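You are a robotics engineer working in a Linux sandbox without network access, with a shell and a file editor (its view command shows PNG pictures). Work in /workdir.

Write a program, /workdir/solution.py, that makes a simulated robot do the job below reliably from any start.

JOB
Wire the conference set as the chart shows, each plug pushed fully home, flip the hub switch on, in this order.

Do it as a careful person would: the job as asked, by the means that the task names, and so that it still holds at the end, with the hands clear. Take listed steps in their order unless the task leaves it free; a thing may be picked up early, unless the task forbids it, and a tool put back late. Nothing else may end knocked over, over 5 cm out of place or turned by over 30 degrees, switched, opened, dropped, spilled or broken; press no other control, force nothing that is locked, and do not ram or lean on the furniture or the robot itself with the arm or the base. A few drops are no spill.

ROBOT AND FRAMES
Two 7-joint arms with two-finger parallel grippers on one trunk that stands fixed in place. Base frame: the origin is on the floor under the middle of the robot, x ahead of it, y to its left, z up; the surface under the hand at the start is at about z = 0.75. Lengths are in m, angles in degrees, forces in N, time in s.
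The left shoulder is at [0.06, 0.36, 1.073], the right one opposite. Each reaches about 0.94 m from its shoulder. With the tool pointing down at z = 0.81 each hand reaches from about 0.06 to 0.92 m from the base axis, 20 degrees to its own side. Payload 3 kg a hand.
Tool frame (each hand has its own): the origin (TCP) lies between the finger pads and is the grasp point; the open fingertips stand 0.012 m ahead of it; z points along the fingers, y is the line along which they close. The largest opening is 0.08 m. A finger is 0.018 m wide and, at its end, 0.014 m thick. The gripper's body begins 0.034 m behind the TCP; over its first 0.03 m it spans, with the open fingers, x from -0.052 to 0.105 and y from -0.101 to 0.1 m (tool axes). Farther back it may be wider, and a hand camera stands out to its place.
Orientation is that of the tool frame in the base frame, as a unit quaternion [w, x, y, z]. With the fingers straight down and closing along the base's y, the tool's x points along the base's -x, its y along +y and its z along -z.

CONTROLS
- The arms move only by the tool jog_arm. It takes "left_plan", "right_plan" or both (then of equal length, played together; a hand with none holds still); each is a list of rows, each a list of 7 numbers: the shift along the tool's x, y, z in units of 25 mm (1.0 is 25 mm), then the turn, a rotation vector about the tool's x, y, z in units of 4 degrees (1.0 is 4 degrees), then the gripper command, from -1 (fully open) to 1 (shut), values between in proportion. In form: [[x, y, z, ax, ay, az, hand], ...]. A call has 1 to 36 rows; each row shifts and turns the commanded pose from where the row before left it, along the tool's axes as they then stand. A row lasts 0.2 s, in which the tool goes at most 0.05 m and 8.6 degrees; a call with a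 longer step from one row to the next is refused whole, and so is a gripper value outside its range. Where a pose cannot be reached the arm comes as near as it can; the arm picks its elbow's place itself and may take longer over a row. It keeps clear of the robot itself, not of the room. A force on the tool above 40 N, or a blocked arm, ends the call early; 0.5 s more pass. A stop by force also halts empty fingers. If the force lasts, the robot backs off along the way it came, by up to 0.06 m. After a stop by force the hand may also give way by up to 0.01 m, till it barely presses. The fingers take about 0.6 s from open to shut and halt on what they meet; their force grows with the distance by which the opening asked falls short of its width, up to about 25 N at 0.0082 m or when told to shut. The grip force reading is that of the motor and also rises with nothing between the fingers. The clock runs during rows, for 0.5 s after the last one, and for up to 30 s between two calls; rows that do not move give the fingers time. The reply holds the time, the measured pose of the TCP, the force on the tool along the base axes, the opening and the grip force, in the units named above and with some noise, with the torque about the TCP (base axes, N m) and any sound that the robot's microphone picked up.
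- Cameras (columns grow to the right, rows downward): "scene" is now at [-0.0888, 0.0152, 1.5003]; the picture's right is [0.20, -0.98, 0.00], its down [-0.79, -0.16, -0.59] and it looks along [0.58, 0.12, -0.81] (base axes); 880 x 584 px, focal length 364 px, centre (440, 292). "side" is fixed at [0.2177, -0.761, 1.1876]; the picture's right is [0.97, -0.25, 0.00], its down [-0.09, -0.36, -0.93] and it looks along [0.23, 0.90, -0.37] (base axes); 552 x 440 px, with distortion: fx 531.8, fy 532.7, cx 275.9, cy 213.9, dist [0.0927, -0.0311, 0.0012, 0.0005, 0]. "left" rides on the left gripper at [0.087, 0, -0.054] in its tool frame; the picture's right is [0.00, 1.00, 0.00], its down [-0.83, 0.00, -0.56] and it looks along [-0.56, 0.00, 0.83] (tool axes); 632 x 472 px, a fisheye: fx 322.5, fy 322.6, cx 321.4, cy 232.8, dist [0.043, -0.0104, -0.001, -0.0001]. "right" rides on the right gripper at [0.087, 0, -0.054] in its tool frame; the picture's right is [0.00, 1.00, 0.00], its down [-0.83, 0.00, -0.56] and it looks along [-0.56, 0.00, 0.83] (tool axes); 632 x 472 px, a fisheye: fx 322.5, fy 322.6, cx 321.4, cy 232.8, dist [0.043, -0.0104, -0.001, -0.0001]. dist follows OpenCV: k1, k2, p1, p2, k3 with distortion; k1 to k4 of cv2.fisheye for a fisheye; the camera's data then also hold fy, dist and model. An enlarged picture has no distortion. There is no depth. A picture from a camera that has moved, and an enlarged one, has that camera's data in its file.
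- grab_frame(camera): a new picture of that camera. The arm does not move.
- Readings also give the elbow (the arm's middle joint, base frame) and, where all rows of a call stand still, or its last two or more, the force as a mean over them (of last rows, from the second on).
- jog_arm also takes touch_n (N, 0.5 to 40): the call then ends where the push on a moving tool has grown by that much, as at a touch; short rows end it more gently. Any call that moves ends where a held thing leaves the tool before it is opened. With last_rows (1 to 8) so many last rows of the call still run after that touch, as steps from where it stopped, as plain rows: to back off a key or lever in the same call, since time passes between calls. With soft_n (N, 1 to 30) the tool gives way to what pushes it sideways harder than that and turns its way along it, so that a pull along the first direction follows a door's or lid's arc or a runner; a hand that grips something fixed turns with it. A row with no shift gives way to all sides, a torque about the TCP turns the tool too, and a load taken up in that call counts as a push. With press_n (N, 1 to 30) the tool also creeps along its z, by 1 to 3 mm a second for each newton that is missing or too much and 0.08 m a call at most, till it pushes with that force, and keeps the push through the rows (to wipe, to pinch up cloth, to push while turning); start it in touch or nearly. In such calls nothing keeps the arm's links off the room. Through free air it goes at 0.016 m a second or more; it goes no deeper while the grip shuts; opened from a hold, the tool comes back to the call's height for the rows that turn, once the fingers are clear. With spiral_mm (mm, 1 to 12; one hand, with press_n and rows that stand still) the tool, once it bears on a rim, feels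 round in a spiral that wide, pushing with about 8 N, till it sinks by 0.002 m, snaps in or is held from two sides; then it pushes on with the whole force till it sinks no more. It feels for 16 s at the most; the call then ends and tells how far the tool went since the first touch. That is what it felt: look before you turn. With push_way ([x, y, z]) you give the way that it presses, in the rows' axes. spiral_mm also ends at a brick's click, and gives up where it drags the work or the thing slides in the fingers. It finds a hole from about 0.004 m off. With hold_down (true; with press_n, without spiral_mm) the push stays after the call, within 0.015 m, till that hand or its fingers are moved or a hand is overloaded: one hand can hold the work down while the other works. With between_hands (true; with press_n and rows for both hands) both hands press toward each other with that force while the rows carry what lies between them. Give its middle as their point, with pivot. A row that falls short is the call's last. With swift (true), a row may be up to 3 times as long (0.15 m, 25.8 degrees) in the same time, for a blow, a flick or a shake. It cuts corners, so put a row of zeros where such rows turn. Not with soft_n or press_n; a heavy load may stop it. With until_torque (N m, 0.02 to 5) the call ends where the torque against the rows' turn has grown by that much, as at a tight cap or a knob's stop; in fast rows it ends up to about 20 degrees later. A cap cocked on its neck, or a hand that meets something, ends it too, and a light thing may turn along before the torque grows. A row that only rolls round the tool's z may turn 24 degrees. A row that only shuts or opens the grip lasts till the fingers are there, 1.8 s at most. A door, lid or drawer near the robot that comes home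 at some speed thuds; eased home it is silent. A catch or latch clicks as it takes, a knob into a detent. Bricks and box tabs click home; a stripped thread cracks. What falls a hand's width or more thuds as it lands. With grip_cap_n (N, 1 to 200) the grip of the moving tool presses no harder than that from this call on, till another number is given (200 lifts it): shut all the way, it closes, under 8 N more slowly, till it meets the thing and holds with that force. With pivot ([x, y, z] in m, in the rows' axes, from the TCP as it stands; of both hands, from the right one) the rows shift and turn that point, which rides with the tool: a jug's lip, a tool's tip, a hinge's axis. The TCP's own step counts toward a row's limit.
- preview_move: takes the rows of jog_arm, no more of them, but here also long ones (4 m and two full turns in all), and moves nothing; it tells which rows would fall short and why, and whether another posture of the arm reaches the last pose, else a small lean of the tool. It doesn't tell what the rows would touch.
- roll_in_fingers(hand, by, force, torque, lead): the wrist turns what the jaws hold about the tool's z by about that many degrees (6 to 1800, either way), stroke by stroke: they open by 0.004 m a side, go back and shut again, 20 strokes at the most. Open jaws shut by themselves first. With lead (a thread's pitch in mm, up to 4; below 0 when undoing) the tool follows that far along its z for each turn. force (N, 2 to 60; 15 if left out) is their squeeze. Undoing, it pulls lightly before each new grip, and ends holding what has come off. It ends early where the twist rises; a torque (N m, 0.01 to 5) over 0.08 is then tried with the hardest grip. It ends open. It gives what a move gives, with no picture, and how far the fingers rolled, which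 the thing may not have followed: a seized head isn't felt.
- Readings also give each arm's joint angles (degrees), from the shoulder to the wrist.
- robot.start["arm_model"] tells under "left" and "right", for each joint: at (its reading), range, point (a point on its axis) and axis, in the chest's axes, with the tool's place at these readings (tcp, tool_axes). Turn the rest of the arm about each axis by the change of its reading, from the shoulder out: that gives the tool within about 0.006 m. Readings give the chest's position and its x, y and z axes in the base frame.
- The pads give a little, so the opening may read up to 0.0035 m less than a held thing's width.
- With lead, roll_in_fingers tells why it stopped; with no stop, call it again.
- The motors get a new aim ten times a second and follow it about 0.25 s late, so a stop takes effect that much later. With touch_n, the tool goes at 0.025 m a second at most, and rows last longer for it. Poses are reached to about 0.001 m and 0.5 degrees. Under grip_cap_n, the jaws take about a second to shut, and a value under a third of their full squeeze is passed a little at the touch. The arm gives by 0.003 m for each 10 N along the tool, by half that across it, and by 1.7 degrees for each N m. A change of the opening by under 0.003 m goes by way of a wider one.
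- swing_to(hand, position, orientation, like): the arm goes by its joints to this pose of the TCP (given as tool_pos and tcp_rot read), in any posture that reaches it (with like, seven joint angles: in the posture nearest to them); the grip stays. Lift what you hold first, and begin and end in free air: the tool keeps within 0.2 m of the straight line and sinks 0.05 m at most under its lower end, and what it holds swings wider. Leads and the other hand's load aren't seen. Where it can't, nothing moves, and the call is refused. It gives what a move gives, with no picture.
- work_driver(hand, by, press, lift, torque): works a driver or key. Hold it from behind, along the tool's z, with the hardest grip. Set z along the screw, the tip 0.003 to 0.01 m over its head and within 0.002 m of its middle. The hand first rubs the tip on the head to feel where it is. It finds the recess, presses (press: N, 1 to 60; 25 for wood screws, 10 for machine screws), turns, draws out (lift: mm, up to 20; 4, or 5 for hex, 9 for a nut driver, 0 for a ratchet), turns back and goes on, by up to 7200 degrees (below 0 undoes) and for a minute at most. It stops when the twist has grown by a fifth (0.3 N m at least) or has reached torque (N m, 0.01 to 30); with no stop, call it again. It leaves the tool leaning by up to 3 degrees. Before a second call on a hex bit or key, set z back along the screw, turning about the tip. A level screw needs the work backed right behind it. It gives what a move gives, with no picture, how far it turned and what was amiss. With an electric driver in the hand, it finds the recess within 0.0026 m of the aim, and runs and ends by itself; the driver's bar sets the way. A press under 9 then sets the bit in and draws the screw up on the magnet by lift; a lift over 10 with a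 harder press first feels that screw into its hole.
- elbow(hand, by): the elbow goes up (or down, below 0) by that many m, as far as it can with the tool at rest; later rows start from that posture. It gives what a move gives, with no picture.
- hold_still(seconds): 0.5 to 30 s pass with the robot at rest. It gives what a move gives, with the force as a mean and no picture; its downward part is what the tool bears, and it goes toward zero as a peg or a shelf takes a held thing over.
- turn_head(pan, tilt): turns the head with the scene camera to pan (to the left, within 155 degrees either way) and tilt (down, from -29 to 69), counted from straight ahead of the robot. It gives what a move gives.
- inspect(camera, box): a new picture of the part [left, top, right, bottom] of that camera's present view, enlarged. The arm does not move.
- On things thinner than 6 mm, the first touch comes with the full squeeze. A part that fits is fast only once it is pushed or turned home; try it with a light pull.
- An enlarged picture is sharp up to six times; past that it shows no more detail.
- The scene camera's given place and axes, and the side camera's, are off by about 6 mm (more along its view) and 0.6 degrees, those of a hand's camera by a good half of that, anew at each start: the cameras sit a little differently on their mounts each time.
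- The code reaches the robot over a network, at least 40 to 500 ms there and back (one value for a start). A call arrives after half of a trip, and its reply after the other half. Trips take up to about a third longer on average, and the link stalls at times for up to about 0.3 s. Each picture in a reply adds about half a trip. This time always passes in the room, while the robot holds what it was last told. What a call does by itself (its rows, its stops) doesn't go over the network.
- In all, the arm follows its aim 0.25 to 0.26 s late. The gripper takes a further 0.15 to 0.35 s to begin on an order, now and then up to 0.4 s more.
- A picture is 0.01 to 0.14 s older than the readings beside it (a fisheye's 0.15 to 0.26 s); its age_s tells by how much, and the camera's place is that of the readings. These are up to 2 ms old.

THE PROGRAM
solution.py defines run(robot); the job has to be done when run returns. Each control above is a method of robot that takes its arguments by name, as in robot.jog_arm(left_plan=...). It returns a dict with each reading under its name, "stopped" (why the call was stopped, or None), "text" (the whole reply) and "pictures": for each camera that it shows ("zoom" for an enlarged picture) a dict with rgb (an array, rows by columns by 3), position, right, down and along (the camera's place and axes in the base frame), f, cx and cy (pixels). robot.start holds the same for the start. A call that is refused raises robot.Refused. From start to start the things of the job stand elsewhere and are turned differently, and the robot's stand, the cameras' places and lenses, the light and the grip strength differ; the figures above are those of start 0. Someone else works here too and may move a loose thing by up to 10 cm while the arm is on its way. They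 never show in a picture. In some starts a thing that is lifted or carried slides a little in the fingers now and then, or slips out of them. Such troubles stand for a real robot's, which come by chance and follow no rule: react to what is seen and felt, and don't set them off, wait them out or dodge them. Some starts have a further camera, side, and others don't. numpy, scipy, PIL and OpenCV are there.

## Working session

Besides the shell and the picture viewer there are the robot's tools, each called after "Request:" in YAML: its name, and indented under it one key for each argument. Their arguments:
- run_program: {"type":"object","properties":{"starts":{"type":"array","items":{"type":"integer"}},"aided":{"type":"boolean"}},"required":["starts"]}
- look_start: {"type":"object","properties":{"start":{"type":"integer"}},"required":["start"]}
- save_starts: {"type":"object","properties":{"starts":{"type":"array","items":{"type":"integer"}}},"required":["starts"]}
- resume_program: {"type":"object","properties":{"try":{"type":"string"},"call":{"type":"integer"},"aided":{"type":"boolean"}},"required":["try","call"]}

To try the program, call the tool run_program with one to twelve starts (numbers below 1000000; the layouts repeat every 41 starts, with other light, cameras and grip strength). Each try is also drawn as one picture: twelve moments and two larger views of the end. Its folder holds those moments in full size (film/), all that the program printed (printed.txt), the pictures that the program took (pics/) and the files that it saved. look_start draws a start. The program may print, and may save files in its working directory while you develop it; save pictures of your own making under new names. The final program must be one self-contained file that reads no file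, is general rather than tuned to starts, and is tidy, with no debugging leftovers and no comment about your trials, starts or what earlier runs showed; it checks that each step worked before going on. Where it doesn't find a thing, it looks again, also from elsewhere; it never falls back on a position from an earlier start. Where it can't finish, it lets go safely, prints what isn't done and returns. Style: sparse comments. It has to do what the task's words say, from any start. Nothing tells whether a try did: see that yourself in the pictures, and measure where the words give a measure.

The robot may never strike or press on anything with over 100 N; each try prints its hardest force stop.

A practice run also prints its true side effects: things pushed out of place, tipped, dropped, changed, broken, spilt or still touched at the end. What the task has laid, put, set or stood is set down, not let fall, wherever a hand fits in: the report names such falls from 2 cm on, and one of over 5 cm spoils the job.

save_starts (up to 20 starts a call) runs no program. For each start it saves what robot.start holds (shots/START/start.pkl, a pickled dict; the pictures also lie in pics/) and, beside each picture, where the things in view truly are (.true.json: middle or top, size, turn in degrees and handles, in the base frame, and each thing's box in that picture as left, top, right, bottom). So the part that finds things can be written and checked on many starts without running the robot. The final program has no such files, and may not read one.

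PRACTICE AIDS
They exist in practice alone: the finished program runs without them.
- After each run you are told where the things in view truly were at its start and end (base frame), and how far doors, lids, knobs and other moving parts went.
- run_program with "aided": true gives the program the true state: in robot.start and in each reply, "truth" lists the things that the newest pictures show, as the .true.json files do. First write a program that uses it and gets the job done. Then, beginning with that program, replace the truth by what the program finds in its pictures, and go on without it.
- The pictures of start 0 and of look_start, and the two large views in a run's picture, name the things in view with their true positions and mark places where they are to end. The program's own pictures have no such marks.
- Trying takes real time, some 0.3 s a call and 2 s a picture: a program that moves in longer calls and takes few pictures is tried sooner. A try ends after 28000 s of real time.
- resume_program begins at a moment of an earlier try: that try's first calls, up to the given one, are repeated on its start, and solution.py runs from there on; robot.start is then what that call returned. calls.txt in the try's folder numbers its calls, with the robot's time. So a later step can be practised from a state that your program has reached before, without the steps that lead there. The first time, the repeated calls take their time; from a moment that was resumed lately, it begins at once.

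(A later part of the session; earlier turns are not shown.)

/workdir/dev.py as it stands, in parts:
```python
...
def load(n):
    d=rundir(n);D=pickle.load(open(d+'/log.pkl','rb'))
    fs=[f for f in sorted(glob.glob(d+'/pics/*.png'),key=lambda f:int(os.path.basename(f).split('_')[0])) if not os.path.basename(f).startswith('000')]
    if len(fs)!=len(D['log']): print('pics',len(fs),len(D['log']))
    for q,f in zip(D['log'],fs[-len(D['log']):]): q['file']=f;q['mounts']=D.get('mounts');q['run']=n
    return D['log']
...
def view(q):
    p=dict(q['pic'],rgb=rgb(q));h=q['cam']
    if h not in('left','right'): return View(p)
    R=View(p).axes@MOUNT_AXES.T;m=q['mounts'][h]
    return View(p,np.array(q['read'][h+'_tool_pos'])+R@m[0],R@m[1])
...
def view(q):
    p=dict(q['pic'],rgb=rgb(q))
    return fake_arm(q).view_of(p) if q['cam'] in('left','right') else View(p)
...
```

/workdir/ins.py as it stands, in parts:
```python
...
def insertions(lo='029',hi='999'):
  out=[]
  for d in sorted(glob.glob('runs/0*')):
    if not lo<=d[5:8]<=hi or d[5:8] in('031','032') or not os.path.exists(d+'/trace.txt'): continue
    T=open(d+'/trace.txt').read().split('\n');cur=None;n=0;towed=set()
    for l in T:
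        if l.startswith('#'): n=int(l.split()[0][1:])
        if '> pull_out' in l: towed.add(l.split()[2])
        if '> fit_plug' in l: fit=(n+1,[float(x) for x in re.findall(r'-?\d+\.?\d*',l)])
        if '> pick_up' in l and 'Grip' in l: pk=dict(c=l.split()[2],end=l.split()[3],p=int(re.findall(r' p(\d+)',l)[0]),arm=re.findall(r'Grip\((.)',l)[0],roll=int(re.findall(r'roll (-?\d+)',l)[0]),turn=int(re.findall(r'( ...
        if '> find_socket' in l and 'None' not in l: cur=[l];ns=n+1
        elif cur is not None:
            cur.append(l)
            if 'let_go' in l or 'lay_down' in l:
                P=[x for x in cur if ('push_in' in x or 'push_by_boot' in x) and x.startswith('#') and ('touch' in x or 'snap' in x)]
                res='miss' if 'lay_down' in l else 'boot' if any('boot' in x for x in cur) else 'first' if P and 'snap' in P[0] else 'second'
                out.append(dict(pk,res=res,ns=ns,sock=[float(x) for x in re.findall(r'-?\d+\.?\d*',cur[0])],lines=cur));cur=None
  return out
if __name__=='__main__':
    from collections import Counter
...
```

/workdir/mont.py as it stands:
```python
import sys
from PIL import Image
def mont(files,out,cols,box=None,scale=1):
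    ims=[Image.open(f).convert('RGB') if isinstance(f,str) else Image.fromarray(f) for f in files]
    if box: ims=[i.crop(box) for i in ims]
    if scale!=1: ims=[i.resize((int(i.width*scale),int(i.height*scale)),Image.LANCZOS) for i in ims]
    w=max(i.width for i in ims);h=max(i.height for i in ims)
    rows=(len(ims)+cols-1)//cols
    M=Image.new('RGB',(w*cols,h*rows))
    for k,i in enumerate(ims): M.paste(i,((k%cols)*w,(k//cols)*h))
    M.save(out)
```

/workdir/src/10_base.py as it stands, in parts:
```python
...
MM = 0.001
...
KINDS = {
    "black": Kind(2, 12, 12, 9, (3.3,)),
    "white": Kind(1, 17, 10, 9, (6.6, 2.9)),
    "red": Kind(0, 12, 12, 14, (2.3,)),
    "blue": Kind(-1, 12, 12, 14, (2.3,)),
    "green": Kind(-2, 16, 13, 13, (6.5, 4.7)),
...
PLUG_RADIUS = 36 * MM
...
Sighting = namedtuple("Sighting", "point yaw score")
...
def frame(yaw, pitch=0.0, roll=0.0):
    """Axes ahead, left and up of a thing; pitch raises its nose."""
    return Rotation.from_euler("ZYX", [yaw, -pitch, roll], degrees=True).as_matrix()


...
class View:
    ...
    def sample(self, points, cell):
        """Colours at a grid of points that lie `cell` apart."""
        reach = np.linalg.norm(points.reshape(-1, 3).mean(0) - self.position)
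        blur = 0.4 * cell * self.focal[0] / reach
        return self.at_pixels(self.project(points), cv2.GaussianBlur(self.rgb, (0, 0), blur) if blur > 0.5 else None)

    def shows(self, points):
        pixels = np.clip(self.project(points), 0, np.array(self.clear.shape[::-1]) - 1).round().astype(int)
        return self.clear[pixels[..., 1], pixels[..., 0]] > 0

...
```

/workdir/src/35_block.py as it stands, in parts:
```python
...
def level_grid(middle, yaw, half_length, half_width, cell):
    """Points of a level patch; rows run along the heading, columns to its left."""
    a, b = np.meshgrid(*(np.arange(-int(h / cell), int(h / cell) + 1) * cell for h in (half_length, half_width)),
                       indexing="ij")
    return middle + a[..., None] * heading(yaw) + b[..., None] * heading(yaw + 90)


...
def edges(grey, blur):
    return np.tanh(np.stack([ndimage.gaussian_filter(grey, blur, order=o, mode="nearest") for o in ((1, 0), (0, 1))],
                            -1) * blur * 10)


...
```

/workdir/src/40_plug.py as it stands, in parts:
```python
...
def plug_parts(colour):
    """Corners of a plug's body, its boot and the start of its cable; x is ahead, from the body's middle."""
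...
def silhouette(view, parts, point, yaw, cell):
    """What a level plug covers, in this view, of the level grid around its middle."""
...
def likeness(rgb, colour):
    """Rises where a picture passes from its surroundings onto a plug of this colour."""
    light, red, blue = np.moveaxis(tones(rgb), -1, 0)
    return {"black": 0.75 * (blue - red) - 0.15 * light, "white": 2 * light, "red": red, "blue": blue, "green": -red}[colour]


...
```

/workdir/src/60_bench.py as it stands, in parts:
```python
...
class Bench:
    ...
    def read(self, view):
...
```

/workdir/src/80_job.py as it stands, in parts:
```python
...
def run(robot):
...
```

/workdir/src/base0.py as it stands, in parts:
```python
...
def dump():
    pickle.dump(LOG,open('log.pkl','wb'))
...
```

View /workdir/v/a.png

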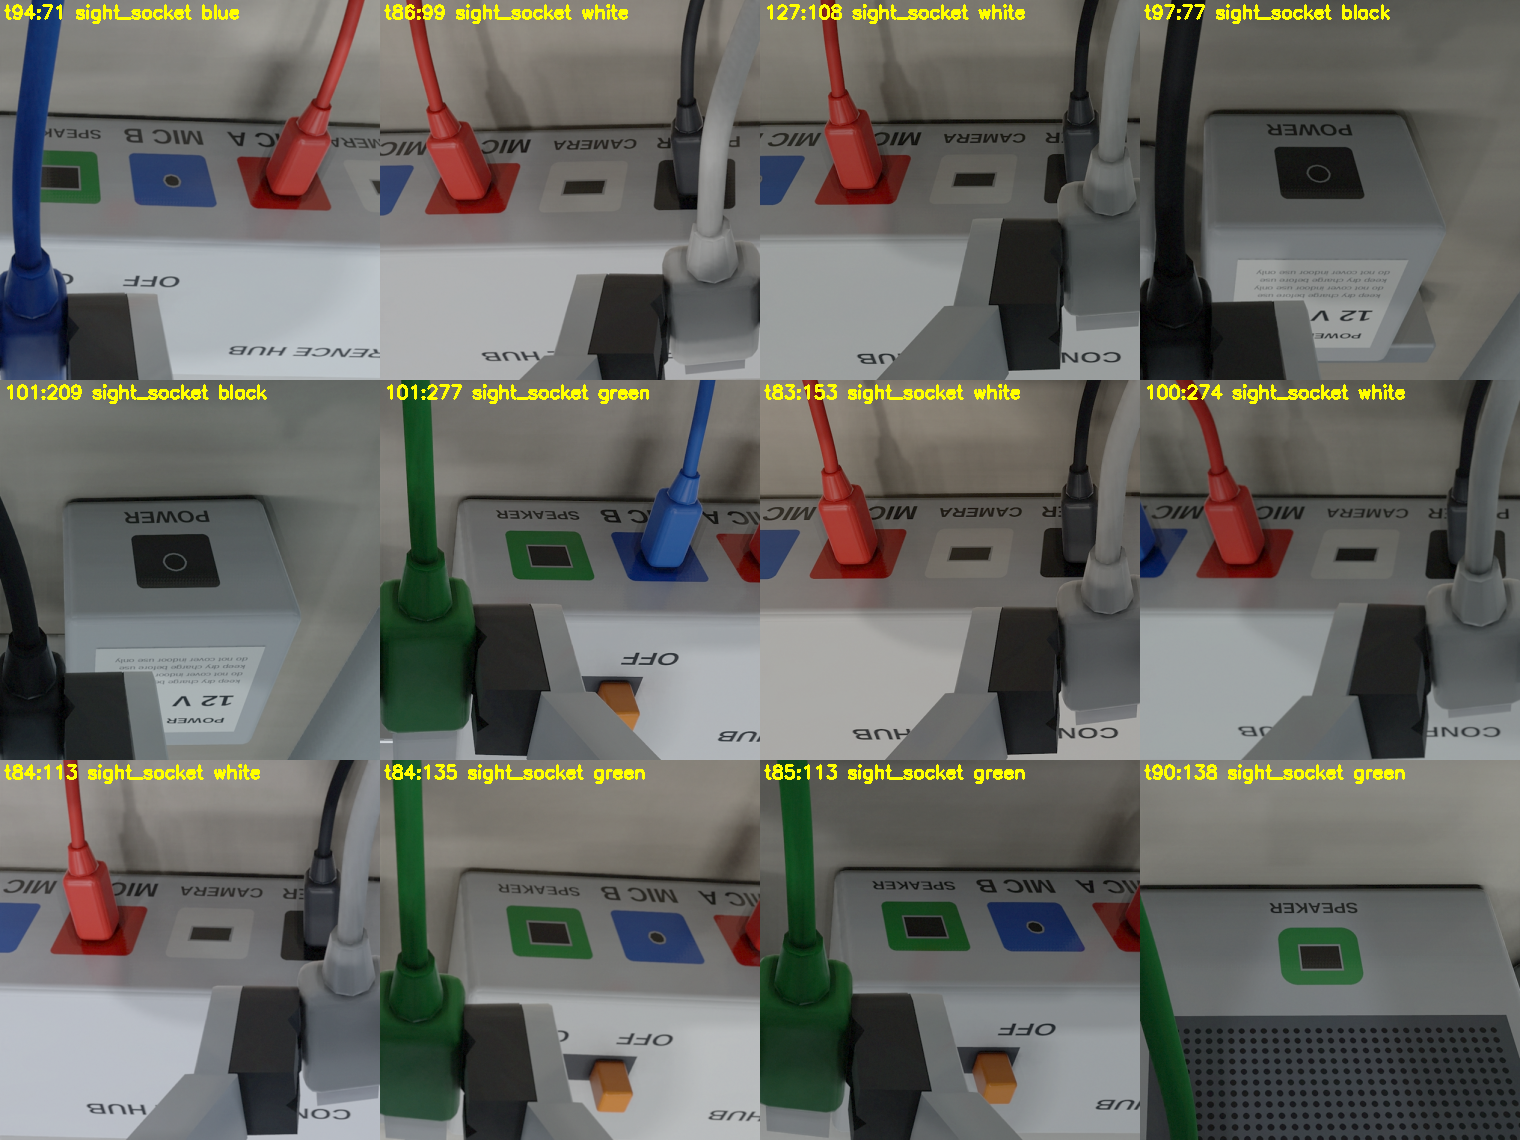

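```bash
cd /workdir; cat > t20.py <<'E'
from dev import *
from ins import insertions
from multiprocessing import Pool
def tilted(colour,tilt,roll=0):
    P=[p@frame(0,tilt,roll).T for p in plug_parts(colour)[:2]]
    low=min(p[:,2].min() for p in P)+(KINDS[colour].height/2-0.1)*MM
    return [p-[0,0,low] for p in P]
def tfit(view,colour,guess,tilts,cell=0.3*MM,reach=7*MM,roll=0):
    near = level_grid(np.zeros(3), 0, PLUG_RADIUS, PLUG_RADIUS, cell)
    grid = level_grid(guess.point, 0, reach + PLUG_RADIUS, reach + PLUG_RADIUS, cell)
    image = edges(likeness(view.sample(grid, cell), colour), 1.0) * view.shows(grid)[..., None]
    out=[]
    for t in tilts:
        best=-1
        for dy in (-1,0,1):
            template = edges(0.1 * silhouette(view, tilted(colour,t,roll), guess.point, guess.yaw+dy, cell), 1.0)
            score = cv2.matchTemplate(image, template, cv2.TM_CCORR) / np.abs(template).sum()
            best=max(best,score.max())
        out.append(best)
    return np.array(out)
def job(run):
    L={q['n']:q for q in load(run)};o=[]
    for i in insertions():
        if i['run']!=run: continue
        q=L[i['n']];v=view(q);c=i['c']
        g=Sighting(np.array([i['fit'][0]*MM,i['fit'][1]*MM,0.75+KINDS[c].height/2*MM]),i['fit'][2],0)
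        T=np.arange(-20,21,2);s=tfit(v,c,g,T)
        o.append((run[5:],i['n'],c,i['p'],i['roll'],i['res'],i['fit'][3],int(T[s.argmax()]),round(float(s.max()),3),round(float(s.max()-s[10]),3)))
    return o
if __name__=='__main__':
    cv2.setNumThreads(1)
    R=sum(Pool(4).map(job,sorted({i['run'] for i in insertions()})),[]);pickle.dump(R,open('v/tilt.pkl','wb'))
    for c in KINDS:
        for ps in ((0,8),(14,20,25)): print(c,ps,sorted(r[7] for r in R if r[2]==c and r[3] in ps and r[5]=='first'))
    for r in R:
        if r[5]!='first' and r[4]==0: print(r)
E
nproc; time python t20.py
```

```text
2
black (0, 8) [-20, -20, -16, -6, -4, -4, -4, -4, -2, -2, -2, -2, 0, 0, 0, 0, 0, 0, 0, 0, 0, 0, 0, 0, 0, 2, 4, 4, 4, 6, 8, 10, 10, 12, 18]
black (14, 20, 25) [0, 0, 0, 0, 2]
white (0, 8) [-4, -2, 0, 0, 0, 0, 0, 0, 0, 0, 0, 0, 2, 2]
white (14, 20, 25) [-2, -2, -2, 0, 0, 0, 0, 0, 0, 0, 0, 0, 0, 0, 0, 0, 0, 0]
red (0, 8) [-4, -2, -2, -2, -2, -2, -2, -2, 0, 0, 0, 0, 0, 0, 0, 0, 0, 0, 0, 0, 0, 0, 0, 0, 0, 0, 0, 0]
red (14, 20, 25) [-2, 0, 0, 0, 0, 0, 0, 0, 0, 0, 0, 0, 0]
blue (0, 8) [-8, -2, -2, -2, -2, -2, -2, -2, -2, -2, 0, 0, 0, 0, 0, 0, 0, 0, 0]
blue (14, 20, 25) [0, 0, 0, 0, 0, 0, 0, 0, 0, 0, 0, 0, 0, 0, 0]
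green (0, 8) [-2, -2, -2, -2, 0, 0, 0, 0, 0, 0, 0, 0, 0, 0]
green (14, 20, 25) [0, 0, 0, 0, 0, 0, 0, 0, 0, 0, 0, 0, 0, 0, 0, 0, 0, 0]
('029_start94', 81, 'blue', 25, 0, 'second', 0.87, 0, 0.839, 0.0)
('030_start86', 184, 'blue', 25, 0, 'miss', 0.87, 2, 0.886, 0.006)
('030_start86', 244, 'blue', 0, 0, 'miss', 0.86, 6, 0.874, 0.049)
('033_start127', 30, 'red', 0, 0, 'second', 0.88, 0, 0.84, 0.0)
('033_start127', 68, 'black', 0, 0, 'second', 0.47, 0, 0.281, 0.0)
('033_start127', 125, 'green', 0, 0, 'boot', 0.87, -2, 0.756, 0.002)
('033_start93', 169, 'white', 25, 0, 'miss', 0.81, 0, 0.809, 0.0)
('034_start134', 198, 'white', 20, 0, 'second', 0.77, -8, 0.86, 0.256)
('034_start97', 233, 'blue', 20, 0, 'second', 0.88, 0, 0.872, 0.0)
('035_start101', 64, 'blue', 25, 0, 'boot', 0.88, 0, 0.84, 0.0)
('035_start101', 103, 'black', 0, 0, 'boot', 0.57, -4, 0.318, 0.003)
('035_start101', 138, 'black', 8, 0, 'miss', 0.63, -10, 0.329, 0.004)
('035_start101', 161, 'black', 14, 0, 'miss', 0.54, 0, 0.387, 0.0)
('035_start82', 102, 'white', 25, 0, 'second', 0.8, 0, 0.822, 0.0)
('035_start83', 169, 'green', 0, 0, 'second', 0.87, -2, 0.72, 0.0)
('035_start89', 125, 'white', 0, 0, 'boot', 0.84, 0, 0.853, 0.0)
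('035_start89', 227, 'blue', 0, 0, 'boot', 0.89, 0, 0.866, 0.0)
('035_start89', 249, 'blue', 8, 0, 'boot', 0.89, 0, 0.894, 0.0)
('036_start100', 80, 'blue', 25, 0, 'miss', 0.75, -16, 0.662, 0.127)
('036_start100', 104, 'blue', 0, 0, 'second', 0.89, -4, 0.892, 0.005)
('036_start100', 121, 'blue', 25, 0, 'miss', 0.76, -16, 0.672, 0.112)
('036_start100', 214, 'black', 0, 0, 'boot', 0.37, -20, 0.278, 0.01)
('036_start84', 29, 'red', 0, 0, 'second', 0.86, -2, 0.839, 0.004)
('036_start84', 229, 'blue', 8, 0, 'second', 0.88, 0, 0.872, 0.0)
('036_start88', 14, 'red', 8, 0, 'boot', 0.89, 0, 0.844, 0.0)
('036_start88', 139, 'blue', 0, 0, 'second', 0.88, -2, 0.854, 0.001)
('036_start99', 60, 'black', 0, 0, 'second', 0.55, 0, 0.302, 0.0)
real	0m43.884s
user	1m26.366s
sys	0m0.386s
```

```bash
cd /workdir && python - <<'E'
import pickle,re
from ins import *
R=pickle.load(open('v/tilt.pkl','rb'))
print(sorted([(r[9],r[2],r[3],r[7],r[0],r[1]) for r in R if r[5]=='first'])[-8:])
I=insertions();rows=[]
for i in I:
    T=open(i['run']+'/trace.txt').read().split('\n');k=T.index(i['lines'][0]);pk=[l for l in T[:k] if '> pick_up' in l][-1]
    h=np.array([float(x) for x in re.findall(r'-?\d+\.?\d*',pk.split('hold')[1])])
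    L=[l for l in i['lines'] if l.startswith('#') and 'push_in' in l]
    P=[np.array([float(x) for x in re.findall(r'-?\d+\.?\d*',re.search(r'\[.*?\]',l).group(0))]) for l in L[:2]]
    y=np.radians(i['sock'][2]);lat=lambda p:-(p[0]-i['sock'][0])*np.sin(y)+(p[1]-i['sock'][1])*np.cos(y)
    rows.append((i['res'],i['arm'],i['p'],P[0][2]-782-h[2],lat(P[0]),P[1][2]-782-h[2],lat(P[1]),h[2]))
    if i['res']=='boot' and not i['roll']: print(i['run'],i['n'],i['c'],i['end'],i['arm'],i['p'],np.round(rows[-1][3:],1))
for res in('first','second'):
  for a in 'lr':
    for ps in((0,8),(14,20,25)):
        A=np.array([r[3:] for r in rows if r[0]==res and r[1]==a and r[2] in ps])
        if len(A): print(res,a,ps,len(A),A.mean(0).round(1),A.std(0).round(1))
E
```

```text
[(0.015, 'black', 0, -20, '036_start84', 63), (0.017, 'black', 0, 10, '036_start87', 62), (0.018, 'black', 8, -20, '036_start95', 71), (0.018, 'white', 0, -4, '029_start94', 243), (0.02, 'black', 0, 8, '035_start98', 112), (0.021, 'white', 0, -2, '036_start90', 117), (0.029, 'white', 25, -2, '034_start92', 185), (0.045, 'white', 25, -2, '029_start94', 199)]
runs/033_start127 125 green hub r 0 [-0.7 -0.  -1.2 -0.1  5.8]
runs/035_start101 64 blue device l 25 [ 0.   0.1  0.6 -5.4  9.6]
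runs/035_start101 103 black device l 0 [-0.  -0.4 -0.3 -0.8  6.3]
runs/035_start89 125 white hub l 0 [-0.4 -0.1 -2.8  0.5  8.1]
runs/035_start89 227 blue hub r 0 [ 0.1  0.4 -1.5  0.7  7.3]
runs/035_start89 249 blue device r 8 [-0.2 -0.5 -1.3 -1.5  7.9]
runs/036_start100 214 black device l 0 [-0.4 -0.1 -1.   0.9  7.8]
runs/036_start88 14 red device l 8 [ 0.2 -1.  -0.3 -0.3  7.2]
first l (0, 8) 75 [-0.   0.1 -0.   0.   7.9] [0.5 0.5 0.3 0.8 1.1]
first l (14, 20, 25) 41 [-0.  -0.1  0.1 -0.5  9.8] [0.5 0.5 0.3 1.5 0.8]
first r (0, 8) 35 [-0.1 -0.1 -0.1  0.1  7.3] [0.6 0.4 0.3 0.5 0.9]
first r (14, 20, 25) 28 [ 0.  -0.1 -0.1  0.7  9.6] [0.4 0.4 0.4 1.7 0.7]
second l (0, 8) 6 [ 0.2  0.  -0.3 -0.   7.4] [0.7 0.4 0.4 0.3 0.7]
second l (14, 20, 25) 4 [-0.3  0.2  0.1  0.  10.4] [0.4 0.6 0.8 2.  0.6]
second r (0, 8) 4 [ 0.1 -0.2 -0.1 -0.2  8.1] [0.3 0.3 0.4 0.7 1.3]
```

```bash
cd /workdir && wc -l src/*.py && cat build.sh && cat src/10_base.py && cat src/80_job.py
```

```text
   144 src/10_base.py
    43 src/20_mount.py
    92 src/30_socket.py
    40 src/35_block.py
   133 src/40_plug.py
    68 src/45_joints.py
   118 src/50_arm.py
   158 src/60_bench.py
    62 src/65_trace.py
   287 src/70_plan.py
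   130 src/72_tow.py
    13 src/75_switch.py
   468 src/80_job.py
    59 src/base0.py
    25 src/e1.py
    29 src/e2.py
    66 src/e3.py
    95 src/e4.py
    50 src/e5.py
    72 src/rec.py
     1 src/x1.py
    17 src/x2.py
     7 src/x3.py
    28 src/x4.py
    26 src/x5.py
    18 src/x6.py
    12 src/x7.py
  2261 total
#!/bin/sh
# build.sh final | build.sh dev [extra.py]
cd /workdir
if [ "$1" = final ]; then cat src/[0-9]*.py > solution.py; else cat src/[0-9]*.py src/rec.py $2 > solution.py; fi
python -c "import solution"
"""Wires the conference set lead by lead, checks every plug, then switches the hub on."""
from collections import Counter, namedtuple
from copy import copy
from functools import cache
from itertools import product

import cv2
import numpy as np
from scipy import ndimage
from scipy.optimize import least_squares
from scipy.sparse import coo_matrix
from scipy.sparse.csgraph import dijkstra
from scipy.spatial.transform import Rotation

MM = 0.001
TABLE = 0.75
UP = np.array([0.0, 0.0, 1.0])
SOCKET_HEIGHT = 32 * MM
HUB_PITCH = 38 * MM

# Sizes in mm. The chart gives each lead the sockets of its own colour; slot counts leftward from the hub's middle.
Kind = namedtuple("Kind", "slot width height pin hole")
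KINDS = {
    "black": Kind(2, 12, 12, 9, (3.3,)),
    "white": Kind(1, 17, 10, 9, (6.6, 2.9)),
    "red": Kind(0, 12, 12, 14, (2.3,)),
    "blue": Kind(-1, 12, 12, 14, (2.3,)),
    "green": Kind(-2, 16, 13, 13, (6.5, 4.7)),
}
HALF_BODY = 14 * MM
PLUG_RADIUS = 36 * MM
LEAD_LENGTH = 0.51

# A plug (middle of its body), a socket (middle of its mouth) or the power block (middle of its top).
Sighting = namedtuple("Sighting", "point yaw score")


def heading(yaw):
    return np.array([np.cos(np.radians(yaw)), np.sin(np.radians(yaw)), 0.0])


def bearing(way):
    return np.degrees(np.arctan2(way[1], way[0]))


def wrap(angle):
    return (angle + 180) % 360 - 180


def frame(yaw, pitch=0.0, roll=0.0):
    """Axes ahead, left and up of a thing; pitch raises its nose."""
    return Rotation.from_euler("ZYX", [yaw, -pitch, roll], degrees=True).as_matrix()


def tool_axes(yaw=0.0, pitch=0.0):
    """Fingers down with the camera behind them; pitch leans the fingers ahead."""
    return frame(yaw, pitch) @ np.diag([-1.0, 1.0, -1.0])


def at_height(point, z):
    return np.array([point[0], point[1], z])


def box_corners(xs, ys, zs):
    return np.array([(x, y, z) for x in xs for y in ys for z in zs], float)


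class View:
    """A picture with the place and the axes (right, down, along) of its camera."""

    def __init__(self, picture, position=None, axes=None):
        self.picture = picture
        self.rgb = picture["rgb"].astype(np.float32)
        self.position = np.asarray(picture["position"] if position is None else position, float)
        self.axes = np.column_stack([picture[k] for k in ("right", "down", "along")]) if axes is None else axes
        self.focal = np.array([picture["f"], picture.get("fy", picture["f"])])
        self.centre = np.array([picture["cx"], picture["cy"]]) - 0.5
        self.clear = np.pad(np.ones(np.array(self.rgb.shape[:2]) - 2, np.float32), 1)

    def project(self, points):
        return self.to_pixels((np.asarray(points) - self.position) @ self.axes)

    def to_pixels(self, local):
        if self.picture.get("model") == "fisheye":
            radius = np.linalg.norm(local[..., :2], axis=-1, keepdims=True) + 1e-12
            angle = np.arctan2(radius, local[..., 2:])
            bent = angle * (1 + sum(k * angle ** (2 * i + 2) for i, k in enumerate(self.picture["dist"])))
            return self.centre + self.focal * local[..., :2] * bent / radius
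        return self.centre + self.focal * local[..., :2] / np.maximum(local[..., 2:], 1e-3)

    def at_pixels(self, pixels, image=None):
        grid = np.clip(pixels, -1e4, 1e4).astype(np.float32)
        return cv2.remap(self.rgb if image is None else image, grid[..., 0], grid[..., 1], cv2.INTER_LINEAR,
                         borderMode=cv2.BORDER_REPLICATE)

    def sample(self, points, cell):
        """Colours at a grid of points that lie `cell` apart."""
        reach = np.linalg.norm(points.reshape(-1, 3).mean(0) - self.position)
        blur = 0.4 * cell * self.focal[0] / reach
        return self.at_pixels(self.project(points), cv2.GaussianBlur(self.rgb, (0, 0), blur) if blur > 0.5 else None)

    def shows(self, points):
        pixels = np.clip(self.project(points), 0, np.array(self.clear.shape[::-1]) - 1).round().astype(int)
        return self.clear[pixels[..., 1], pixels[..., 0]] > 0

    def hide(self, corners):
        outline = cv2.convexHull(np.clip(self.project(corners), -1e4, 1e4).astype(np.int32))
        cv2.fillConvexPoly(self.clear, outline, 0)

    def slide_to(self, point, z):
        """The point at height z that is seen in the same direction."""
        ray = point - self.position
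        return self.position + ray * (z - self.position[2]) / ray[..., 2:]


def tones(rgb):
    """Log brightness and two colour axes, which shade leaves nearly alone."""
    total = rgb.sum(-1) + 24
    return np.stack([np.log(total), 2.5 * (rgb[..., 0] - rgb[..., 1]) / total,
                     1.5 * (2 * rgb[..., 2] - rgb[..., 0] - rgb[..., 1]) / total], -1).astype(np.float32)


def strongest(response, offsets):
    """Place and height of the peak in each row."""
    rows = np.arange(len(response))
    best = np.clip(response.argmax(1), 1, len(offsets) - 2)
    low, mid, high = (response[rows, best + k] for k in (-1, 0, 1))
    shift = np.clip(0.5 * (high - low) / np.maximum(2 * mid - low - high, 1e-6), -1, 1)
    return offsets[best] + shift * (offsets[1] - offsets[0]), mid


def slopes(view, image, pixels, normals, span):
    """Slope of the image along each normal, within span pixels of its point."""
    offsets = np.arange(-span - 1, span + 1.01, 0.5)
    tangents = normals[:, ::-1] * [1, -1]
    lines = pixels[:, None] + offsets[:, None] * normals[:, None]
    values = np.mean([view.at_pixels(lines + k * tangents[:, None], image) for k in (-2, -1, 0, 1, 2)], axis=0)
    return 2 * ndimage.gaussian_filter1d(values, 2.0, axis=1, order=1, mode="nearest"), offsets


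def pixel_normals(start, end):
    along = end - start
    return along[:, ::-1] * [1, -1] / (np.linalg.norm(along, axis=1, keepdims=True) + 1e-9)

ORDER = ("red", "black", "white", "green", "blue")
TRIES = 10
ROUNDS = 3
HOVER = 0.08
# How a held plug may be off: its nose up, in degrees, and to the left, in mm.
FEELS = [(0, 0), (5, 0), (10, 0), (-4.5, 0), (15, 0), (0, 2.2), (0, -2.2)]
REST_POSTURE = np.array([0, -30, 0, 127, 0, 84, 0])


class Job:
    def __init__(self, robot):
        self.robot = robot
        self.arms = [Arm(robot, "left"), Arm(robot, "right")]
        self.bench = Bench(robot)
        self.grips_tried, self.cables_tried = Counter(), []
        self.snapped, self.loose = set(), []
        self.switched_on = False

    def other(self, arm):
        return self.arms[arm is self.arms[0]]

    def rise(self, arm):
        if arm.aim[2] < SAFE_HEIGHT - 0.01:
            arm.go(at_height(arm.aim, SAFE_HEIGHT), step=0.048)

    def rest_place(self, arm):
        return np.array([0.45, self.bench.middle + 0.35 * arm.sign, 1.22])

    def rest(self, arm):
        """Takes an empty hand up, out of the head camera's view and the other arm's way."""
        if np.linalg.norm(arm.aim - self.rest_place(arm)) > 0.03:
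            self.rise(arm)
            arm.swing(self.rest_place(arm), tool_axes(), REST_POSTURE)

    def make_room(self, arm, path):
        """Takes a resting hand farther off if the other one's path comes near it."""
        place = self.rest_place(arm)
        if min(abs(point[1] - place[1]) for point, _ in path) < 0.25 and np.linalg.norm(arm.aim - place) < 0.03:
            arm.swing(place + ([0.15, 0, 0.15] if arm.side == "left" else [0.05, -0.15, 0.15]), tool_axes(), REST_POSTURE)

    def look(self):
        for arm in sorted(self.arms, key=lambda arm: arm.aim[2]):
            self.rest(arm)
        self.bench.look()

    def hand_view(self, arm):
        return arm.look(np.array([0.48, self.bench.middle + 0.2 * arm.sign, TABLE]), 0.27)

    def look_until(self, found):
        """Looks with each hand's camera from two places, till found() holds."""
        for x, arm in product((0.45, 0.38), self.arms):
            if found():
                break
            arm.go([x, self.bench.middle + 0.2 * arm.sign, 1.1], still=2)
            self.bench.read(self.hand_view(arm))
            self.rest(arm)
        return found()

    def prepare(self):
        for arm in self.arms:
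            self.rest(arm)
            arm.set_width(0.03)
            arm.calibrate() or arm.calibrate()
        self.bench.look()
        if self.bench.hub:
            self.bench.align([self.hand_view(arm) for arm in self.arms])
        return self.look_until(lambda: self.bench.hub)

    def hover(self, arm, path, posture, width):
        """Brings the empty hand over the start of a path, in a posture that suits all of it."""
        self.make_room(self.other(arm), path)
        here = [(arm.aim, arm.aim_axes), (path[1][0] + HOVER * UP, path[1][1])]
        if arm.aim[2] < SAFE_HEIGHT - 0.01 and arm.linkage.ease(arm.joints, here + path[1:], self.bench.wall) > EASY:
            return True
        self.rise(arm)
        return arm.swing(*path[0], posture) and arm.follow(here[1:], width=width, step=0.048, still=1)

    def set_fingers(self, arm, place, axes, width, feel):
        """Brings the open fingers down to a place, or on to the table; tells how far above the place they ended."""
        if not arm.follow([(place + up * MM * UP, axes) for up in (50, 26, 21, 18, 16)], width, 0.025):
            return np.inf
        heights = np.r_[4, 3, 2, np.arange(1.2, -8 if feel else 1, -0.8)] * MM + place[2]
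        touched = not arm.follow([(at_height(arm.aim, z), axes) for z in heights], step=0.003, touch_n=3)
        short = arm.position[2] - place[2]
        if touched:
            if feel and not arm.felt_table and abs(short) < 2 * MM:
                arm.table, arm.felt_table = arm.table + short, True
            arm.shift(0.3 * MM * UP)
        return short

    def pick_up(self, colour, plug, end):
        """Takes hold of a plug, if it can for that end's socket, and lifts it; None if the hand stays empty."""
        bench, kind = self.bench, KINDS[colour]
        grip = None if dangles(bench, plug) else best_grip(bench, self.arms, colour, plug, end, self.grips_tried)
        if grip is None or not self.hover(grip.arm, route(bench, grip), grip.posture, grip.width):
            return None
        arm = grip.arm
        guess = plug._replace(point=at_height(plug.point, arm.table + kind.height / 2 * MM))
        view = arm.look(guess.point - 0.008 * heading(plug.yaw), 0.065)
        plug = fit_plug(view, colour, guess)
        if plug.score < 0.35:
            return None
        strands = find_strands(bench, view, colour, plug, plug.point - guess.point)
        grip = best_grip(bench, [arm], colour, plug, end, self.grips_tried, strands)
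        if grip is None:
            return None
        if rests_on_strand(plug, strands) and not self.grips_tried:
            grip = grip._replace(socket=None)
        self.grips_tried.update([grip.style, grip.socket is None])
        feel = not (arm.felt_table or grip.pitch > 10 or abs(grip.axes[2, 1]) > 0.01)
        if (self.hover(arm, route(bench, grip), grip.posture, grip.width)
                and self.set_fingers(arm, grip.place, grip.axes, grip.width, feel) < (7 - grip.pitch / 6) * MM):
            arm.set_width(0)
            if self.holds(grip):
                middle = arm.table + (kind.height + max(self.excess(grip), 0)) / 2 * MM
                raised = arm.position[2] - grip.place[2] - (middle - guess.point[2])
                grip = grip._replace(place=arm.position, hold=grip.hold + raised * UP)
                arm.follow(lift_path(bench, grip), step=0.02)
                return grip
            arm.set_width(grip.width)
        arm.shift(0.04 * UP, step=0.02)
        return None

    def excess(self, grip):
        """By how many mm the thing between the fingers is wider than the plug."""
        return grip.arm.opening / MM + 0.8 - KINDS[grip.colour].width

    def holds(self, grip):
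        """A plug with a round pin may also be held by its edges."""
        return -1.7 < self.excess(grip) < (5 if len(KINDS[grip.colour].hole) == 1 else 1.1)

    def lay_down(self, grip, wanted):
        """Sets a held plug down on a free spot."""
        arm, spot, axes = grip.arm, free_spot(self.bench, grip, wanted), tool_axes(0, grip.pitch)
        arm.follow([(at_height(spot, CARRY_HEIGHT), axes), (at_height(spot, arm.table + 0.035), axes)], step=0.02)
        arm.go(at_height(arm.aim, arm.table + tip_depth(grip.pitch) + MM), step=0.003, touch_n=3)
        arm.set_width(grip.width)
        arm.shift(0.04 * UP, step=0.02)

    def pull_out(self, colour):
        """Draws a lead out from among the others by its cable and lays it down on top; tells whether that worked."""
        tow = best_tow(self.bench, self.arms, colour, self.cables_tried)
        if tow is None:
            return False
        arm, (place, axes) = tow.arm, tow.draw[0]
        self.cables_tried.append(place)
        if not self.hover(arm, from_above(tow.draw + tow.lay), tow.posture, CABLE_OPENING):
            return False
        guess = tow.cable._replace(point=at_height(place, arm.table + 2 * MM))
        cable = fit_cable(arm.look(guess.point, 0.05), colour, guess)
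        if cable.score < 0.35:
            return False
        place, axes = at_height(cable.point, place[2]), frame(cable.yaw - guess.yaw) @ axes
        done = False
        if self.set_fingers(arm, place, axes, CABLE_OPENING, True) < 6 * MM:
            arm.set_width(0)
            if 1.5 * MM < arm.opening < 5 * MM:
                done = arm.follow(tow.draw[1:], step=0.005, touch_n=4) and arm.follow(tow.lay, step=0.012)
                if not done and arm.opening > 1.5 * MM:
                    arm.go(place + 0.05 * UP, axes, step=0.005, touch_n=4)
            arm.set_width(0.07 if arm.aim[2] > place[2] + 0.015 else CABLE_OPENING)
        arm.shift(0.04 * UP, step=0.02)
        return done

    def sight_socket(self, grip, end):
        """Looks at a socket past the held plug, and from the other side too if the cable is in the way."""
        arm, guess = grip.arm, self.bench.socket(grip.colour, end)
        best = guess = guess._replace(point=at_height(guess.point, arm.table + SOCKET_HEIGHT), score=0)
        side = near_side(self.bench, grip, guess)
        for side, radius in ((side, 0.06), (-side, 0.08)):
            if best.score > 0.94 or not arm.follow(sight_path(self.bench, grip, guess, side), step=0.025, still=1):
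< truncated lines 350-357 >
...t in."""
        arm, way, lead_in = grip.arm, heading(socket.yaw), entry_path(grip, socket)[:-1]
        arm.snapped = False
        for trial in [skewed(grip, *feel) for feel in FEELS] if feeling else [grip]:
            place, axes = entry_path(trial, socket)[-1]
            if not arm.close_in(lead_in + [(place, axes)], way):
                break
            lead_in, stroke = [], [(place + far * way, axes) for far in (MM, self.bench.rear + 0.02 - place[0])]
            arm.follow(stroke, step=0.002, touch_n=8 if feeling else 15)
            if feeling and not self.pin_is_in(arm, way):
                continue
            for _ in range(1 + feeling):
                if not arm.snapped:
                    arm.follow(stroke[1:], step=0.002, touch_n=15)
            if feeling or self.pin_is_in(arm, way):
                return trial
        arm.shift(-(KINDS[grip.colour].pin + 8) * MM * way, step=0.005)
        arm.go(arm.aim + 0.04 * UP - 0.01 * way, tool_axes(socket.yaw, grip.pitch), step=0.02)
        return None

    def pin_is_in(self, arm, way):
        """A plug that is in its socket can't rise without the device."""
        if arm.snapped:
            return True
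        place = arm.aim
        free = arm.shift(6 * MM * UP - MM * way, step=0.0015, still=3, touch_n=6) and arm.force[2] > -1.6
        arm.go(place, step=0.003)
        return not free

    def push_by_boot(self, grip, way):
        """Takes a new hold behind a plug that is partly in, so that the hand neither cocks it nor meets the device."""
        arm = grip.arm
        arm.set_width((KINDS[grip.colour].width + 6) * MM)
        arm.shift(-(boot_hold(grip.pitch) + grip.hold[0]) * way + (3 * MM - grip.hold[2]) * UP, step=0.01)
        arm.set_width(0)
        for force in (16, 26):
            if arm.opening > 2 * MM and not arm.snapped:
                arm.shift(0.04 * way, step=0.0015, touch_n=force)

    def let_go(self, arm, colour):
        arm.set_width((KINDS[colour].width + 7) * MM)
        arm.follow(exit_path(arm.aim, arm.aim_axes), step=0.03)

    def hoist(self, grip):
        draw, lay = hoist_paths(self.bench, grip)
        self.make_room(self.other(grip.arm), draw + lay)
        hangs_free = grip.arm.follow(draw, step=0.005, touch_n=4)
        if self.holds(grip):
            grip.arm.follow(lay if hangs_free else lay[-1:], step=0.012)

    def seat(self, grip, end, feeling):
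        """Puts the held plug into its socket and lets go of it; tells whether that worked."""
        bench, arm, port = self.bench, grip.arm, (grip.colour, end)
        socket = self.holds(grip) and self.sight_socket(grip, end)
        grip = socket and self.holds(grip) and self.push_in(grip, socket, feeling)
        if not grip:
            return False
        way = heading(socket.yaw)
        front = at_height(arm.position - frame(socket.yaw) @ grip.hold, socket.point[2])
        bench.set_socket(*port, socket._replace(point=front + max((socket.point - front) @ way, 0) * way))
        bench.plugged.add(port)
        if not arm.snapped:
            self.push_by_boot(grip, way)
        self.grips_tried.clear()
        self.let_go(arm, grip.colour)
        if arm.snapped:
            self.snapped.add(port)
        else:
            self.snapped.discard(port)
            self.secure(port)
        return True

    def wire_end(self, colour, end, plug, buried):
        """Tries to seat one plug of a lead; tells whether the plug could be picked up."""
        grip = self.pick_up(colour, plug, end)
        if grip is None:
            return False
        arm = grip.arm
        if buried and self.holds(grip):
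            self.hoist(grip)
        # Feeling around may kink the cable, so after a first miss the plug is only gripped anew.
        seated = grip.socket and (self.seat(grip, end, False) or self.grips_tried[False] > 1 and self.seat(grip, end, True))
        if not seated and arm.opening > 2 * MM:
            toward = np.clip(self.bench.socket(colour, end).point[1] - arm.position[1], -0.08, 0.08)
            self.lay_down(grip, np.array([0.46, arm.position[1] + toward, TABLE]))
        return True

    def wire_lead(self, colour):
        """A lead that lies under a wired one, or whose plugs can't be picked up twice running, is pulled out first."""
        bench = self.bench
        self.grips_tried, self.cables_tried = Counter(), []
        buried = colour in bench.unwired() and bool(bench.crossing(colour) - bench.unwired())
        misses = 2 * buried
        for _ in range(TRIES):
            if not bench.open_ends(colour):
                return
            if colour == "black" and colour not in bench.devices:
                self.fetch_block()
            elif not self.look_until(lambda: colour in bench.devices and len(bench.lines[colour])):
                return
            elif (self.wire_end(colour, *pairings(bench, colour)[-misses], buried) if misses < 2 and bench.loose[colour]
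                  else self.pull_out(colour)):
                misses, buried = 0, False
            else:
                misses = (misses + 1) % 4
            self.look()

    def is_home(self, colour, end):
        """Looks down on a seated plug, notes where it is and tells whether its body is up against the device."""
        socket = self.bench.socket(colour, end)
        arm = nearer_arm(self.bench, self.arms, socket)
        socket = socket._replace(point=at_height(socket.point, arm.table + SOCKET_HEIGHT))
        self.rest(self.other(arm))
        self.rise(arm)
        arm.go(at_height(socket.point + [0.04, 0, 0], SAFE_HEIGHT + 0.015), tool_axes(), still=1)
        view = arm.look(socket.point - HALF_BODY * heading(socket.yaw), 0.055)
        plug = fit_seated_plug(view, colour, socket)
        if plug.score < 0.25:
            return False
        front = fit_front(view, plug)
        self.bench.set_socket(colour, end, plug._replace(yaw=(front or plug).yaw))
        return front is not None and np.linalg.norm(front.point - plug.point) < 0.9 * MM

    def press_home(self, colour, end):
        """Presses a seated plug again by its boot; tells whether it snaps in, or stands firm where it once did."""
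        bench = self.bench
        grip = boot_grip(bench, self.arms, colour, end)
        if grip is None or not self.hover(grip.arm, from_above([(grip.place, grip.axes)]), grip.posture, grip.width):
            return False
        arm = grip.arm
        firm = arm.snapped = False
        if self.set_fingers(arm, grip.place, grip.axes, grip.width, False) < 5 * MM:
            arm.set_width(0)
            if arm.opening > 2 * MM:
                firm = not arm.shift((bench.rear - 0.02 - grip.place[0]) * heading(grip.socket.yaw), step=0.0015,
                                     touch_n=14 if (colour, end) in self.snapped else 22)
            else:
                bench.plugged.discard((colour, end))
        self.let_go(arm, colour)
        return arm.snapped or firm and (colour, end) in self.snapped

    def secure(self, port):
        """Presses a plug that hasn't snapped in or stands off; a device that turns under the push takes several goes."""
        for pressed in range(3):
            if port in self.bench.plugged and (self.is_home(*port) and (pressed or port in self.snapped)
                                               or self.press_home(*port)):
                self.snapped.add(port)
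                return True
        return False

    def unfinished(self):
        return [port for port in product(KINDS, ENDS) if port not in self.bench.plugged or port in self.loose]

    def work(self):
        for _ in range(ROUNDS if self.prepare() else 0):
            for colour in ORDER:
                # The black lead is stretched the widest, and would drag along one that lies across it.
                for across in sorted(self.bench.crossing(colour) & self.bench.unwired()) if colour == "black" else ():
                    self.wire_lead(across)
                self.wire_lead(colour)
            ports = sorted(self.bench.plugged, key=lambda port: -self.bench.socket(*port).point[1])
            self.loose = [port for port in ports if not self.secure(port)]
            if not self.unfinished():
                self.switch_on()
                return
            self.look()

    def switch_on(self):
        """Slides the switch over with the outside of a finger, so that the hand keeps off the microphones."""
        arm, hub = self.arms[1], self.bench.hub
        for _ in range(4):
            axes, right = tool_axes(hub.yaw, 8), heading(hub.yaw - 90)
            above = hub.point + frame(hub.yaw) @ [-0.03, -0.04, 0.12]
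            arm.follow([(at_height(above, SAFE_HEIGHT), axes), (above, axes)], width=0.05, still=1)
            view = arm.look(hub.point + frame(hub.yaw) @ SWITCH_PLACE, 0.05)
            slider = find_slider(view, hub)
            if slider is None:
                continue
            if (slider - hub.point) @ right + SWITCH_PLACE[1] > 0.7 * SWITCH_TRAVEL:
                self.switched_on = True
                return
            start = at_height(slider - 0.05 * right - 0.002 * heading(hub.yaw), arm.table + 0.073)
            arm.follow([(start + 0.04 * UP, axes), (start + 0.015 * UP, axes)], step=0.02)
            if arm.go(start, step=0.004, touch_n=4):
                arm.shift((SWITCH_TRAVEL + 0.012) * right, step=0.002, touch_n=5)
                arm.shift(-0.006 * right)
            arm.shift(0.04 * UP, step=0.02)

    def sight_block(self, block):
        arm = self.arms[0]
        arm.go([block.point[0] - 0.03, self.bench.middle + 0.35, TABLE + 0.18], tool_axes(), width=0.08, still=1)
        block = find_block(arm.look(block.point, 0.11), block.point, 0.06, block.yaw + np.arange(-40, 41, 5))
        return block if block.score > 0.62 else None

    def rake_block(self, block):
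        """Draws the power block sideways from beside the chart, where the hand has no room."""
        arm, axes = self.arms[0], tool_axes(-90, 15)
        extent = np.abs(frame(block.yaw)[1, :2]) @ BLOCK_SIZE[:2] / 2
        hook = block.point + [0.004, -extent - 0.01, 0.002]
        arm.follow([(block.point + [0, 0.03, 0.08], axes), (block.point + [0.004, -0.01, 0.022], axes)], width=0)
        if arm.follow([(hook + 0.02 * UP, axes), (hook, axes)], step=0.005, touch_n=5):
            arm.shift([0, self.bench.middle + 0.31 - hook[1], 0], step=0.005, touch_n=20)
        arm.follow([(arm.position - [0, 0.004, 0], axes), (arm.position + 0.07 * UP, axes)])

    def clear_away(self, goal):
        """Moves a plug that lies where the block is to stand; tells whether there was one."""
        for colour, plugs in self.bench.loose.items():
            for plug in plugs:
                if abs(plug.point[1] - goal[1]) < 0.07 and plug.point[0] > goal[0] - 0.082:
                    self.rest(self.arms[0])
                    if grip := self.pick_up(colour, plug, None):
                        self.lay_down(grip, np.array([goal[0] - 0.11, *plug.point[1:]]))
                    else:
                        self.pull_out(colour)
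                    return True
        return False

    def fetch_block(self):
        """Brings the power block from behind the rail, where no plug fits in, to the end of the row."""
        arm, bench = self.arms[0], self.bench
        goal = block_goal(bench)
        middle = np.array([0.72, bench.middle + 0.35, goal[2]])
        block = find_block(bench.head_view(self.robot.grab_frame(camera="scene")["pictures"]["scene"], bench.camera_error),
                           middle, 0.16, np.arange(-60, 61, 5))
        arm.go([0.55, middle[1], TABLE + 0.25])
        block = self.sight_block(block if block.score > 0.55 else Sighting(middle, 0, 0))
        if block and block.point[0] < bench.rear + 0.09:
            front = block.point - BLOCK_SIZE[0] / 2 * heading(block.yaw)
            bench.set_socket("black", "device", block._replace(point=at_height(front, TABLE + SOCKET_HEIGHT)))
            return
        if not block or self.clear_away(goal):
            return
        if block.point[1] < bench.middle + 0.335:
            self.rake_block(block)
            block = self.sight_block(block._replace(point=block.point + [0, 0.04, 0]))
        if not block or block.point[1] < bench.middle + 0.335:
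            return
        axes = tool_axes(block.yaw, -12)
        arm.close_in([(block.point + 0.07 * UP, axes), (block.point + 0.022 * UP, axes)], -UP)
        arm.follow([(block.point + 0.02 * UP, axes), (block.point - 0.006 * UP, axes)], step=0.004, touch_n=6)
        if arm.position[2] < block.point[2] + 2 * MM:
            arm.set_width(0)
            if abs(arm.opening - BLOCK_SIZE[1]) < 3 * MM:
                self.carry_block(goal)
            else:
                arm.set_width(0.08)

    def carry_block(self, goal):
        """Carries the block with the fingers above the camera, and sets it down, farther forward if it meets something."""
        arm, axes, height = self.arms[0], tool_axes(0, -12), goal[2] + 0.09
        if not arm.follow([(at_height(arm.aim, height), arm.aim_axes), (at_height(goal + [0.19, 0, 0], height), axes),
                           (at_height(goal, height), axes)], step=0.012) and arm.opening < 0.06:
            return
        for spot in goal - np.outer([0, 0.02, 0.04], heading(0)):
            heights = np.r_[height, goal[2] + np.arange(10, -20, -2) * MM]
            arm.go(at_height(arm.aim, height), step=0.012)
            arm.follow([(at_height(spot, z), axes) for z in heights], step=0.005, touch_n=4)
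            if arm.position[2] < goal[2] + 0.015:
                break
        arm.set_width(0.08)
        if arm.position[2] > goal[2] + 0.015:
            return
        # Held by its front, the block slides into the row without the hand meeting the camera beside it.
        arm.go(arm.position - [0.036, 0, 0.006], tool_axes(0, 12), step=0.01)
        arm.set_width(0)
        arm.go([self.bench.devices.get("white", self.bench.hub).point[0], *arm.aim[1:]], step=0.005)
        arm.set_width(0.08)
        arm.shift([-0.03, 0, 0.03], step=0.02)

    def finish(self):
        for arm in self.arms:
            if arm.width == 0 and arm.opening > 2 * MM:
                arm.go(at_height(arm.aim, arm.table + 0.013), step=0.005, touch_n=3)
                arm.set_width(min(arm.opening + 0.008, 0.08))
            self.rest(arm)

    def report(self):
        left = [f"{colour} lead at the {end}" for colour, end in self.unfinished()]
        left += [] if self.switched_on else ["hub switch"]
        print("Not done: " + ", ".join(left) if left else "All ten plugs are home and the hub is switched on.")


def run(robot):
    job = Job(robot)
    for step in (job.work, job.finish):
        try:
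            step()
        except robot.Refused as refusal:
            print("The robot refused a call:", refusal)
    job.report()
```

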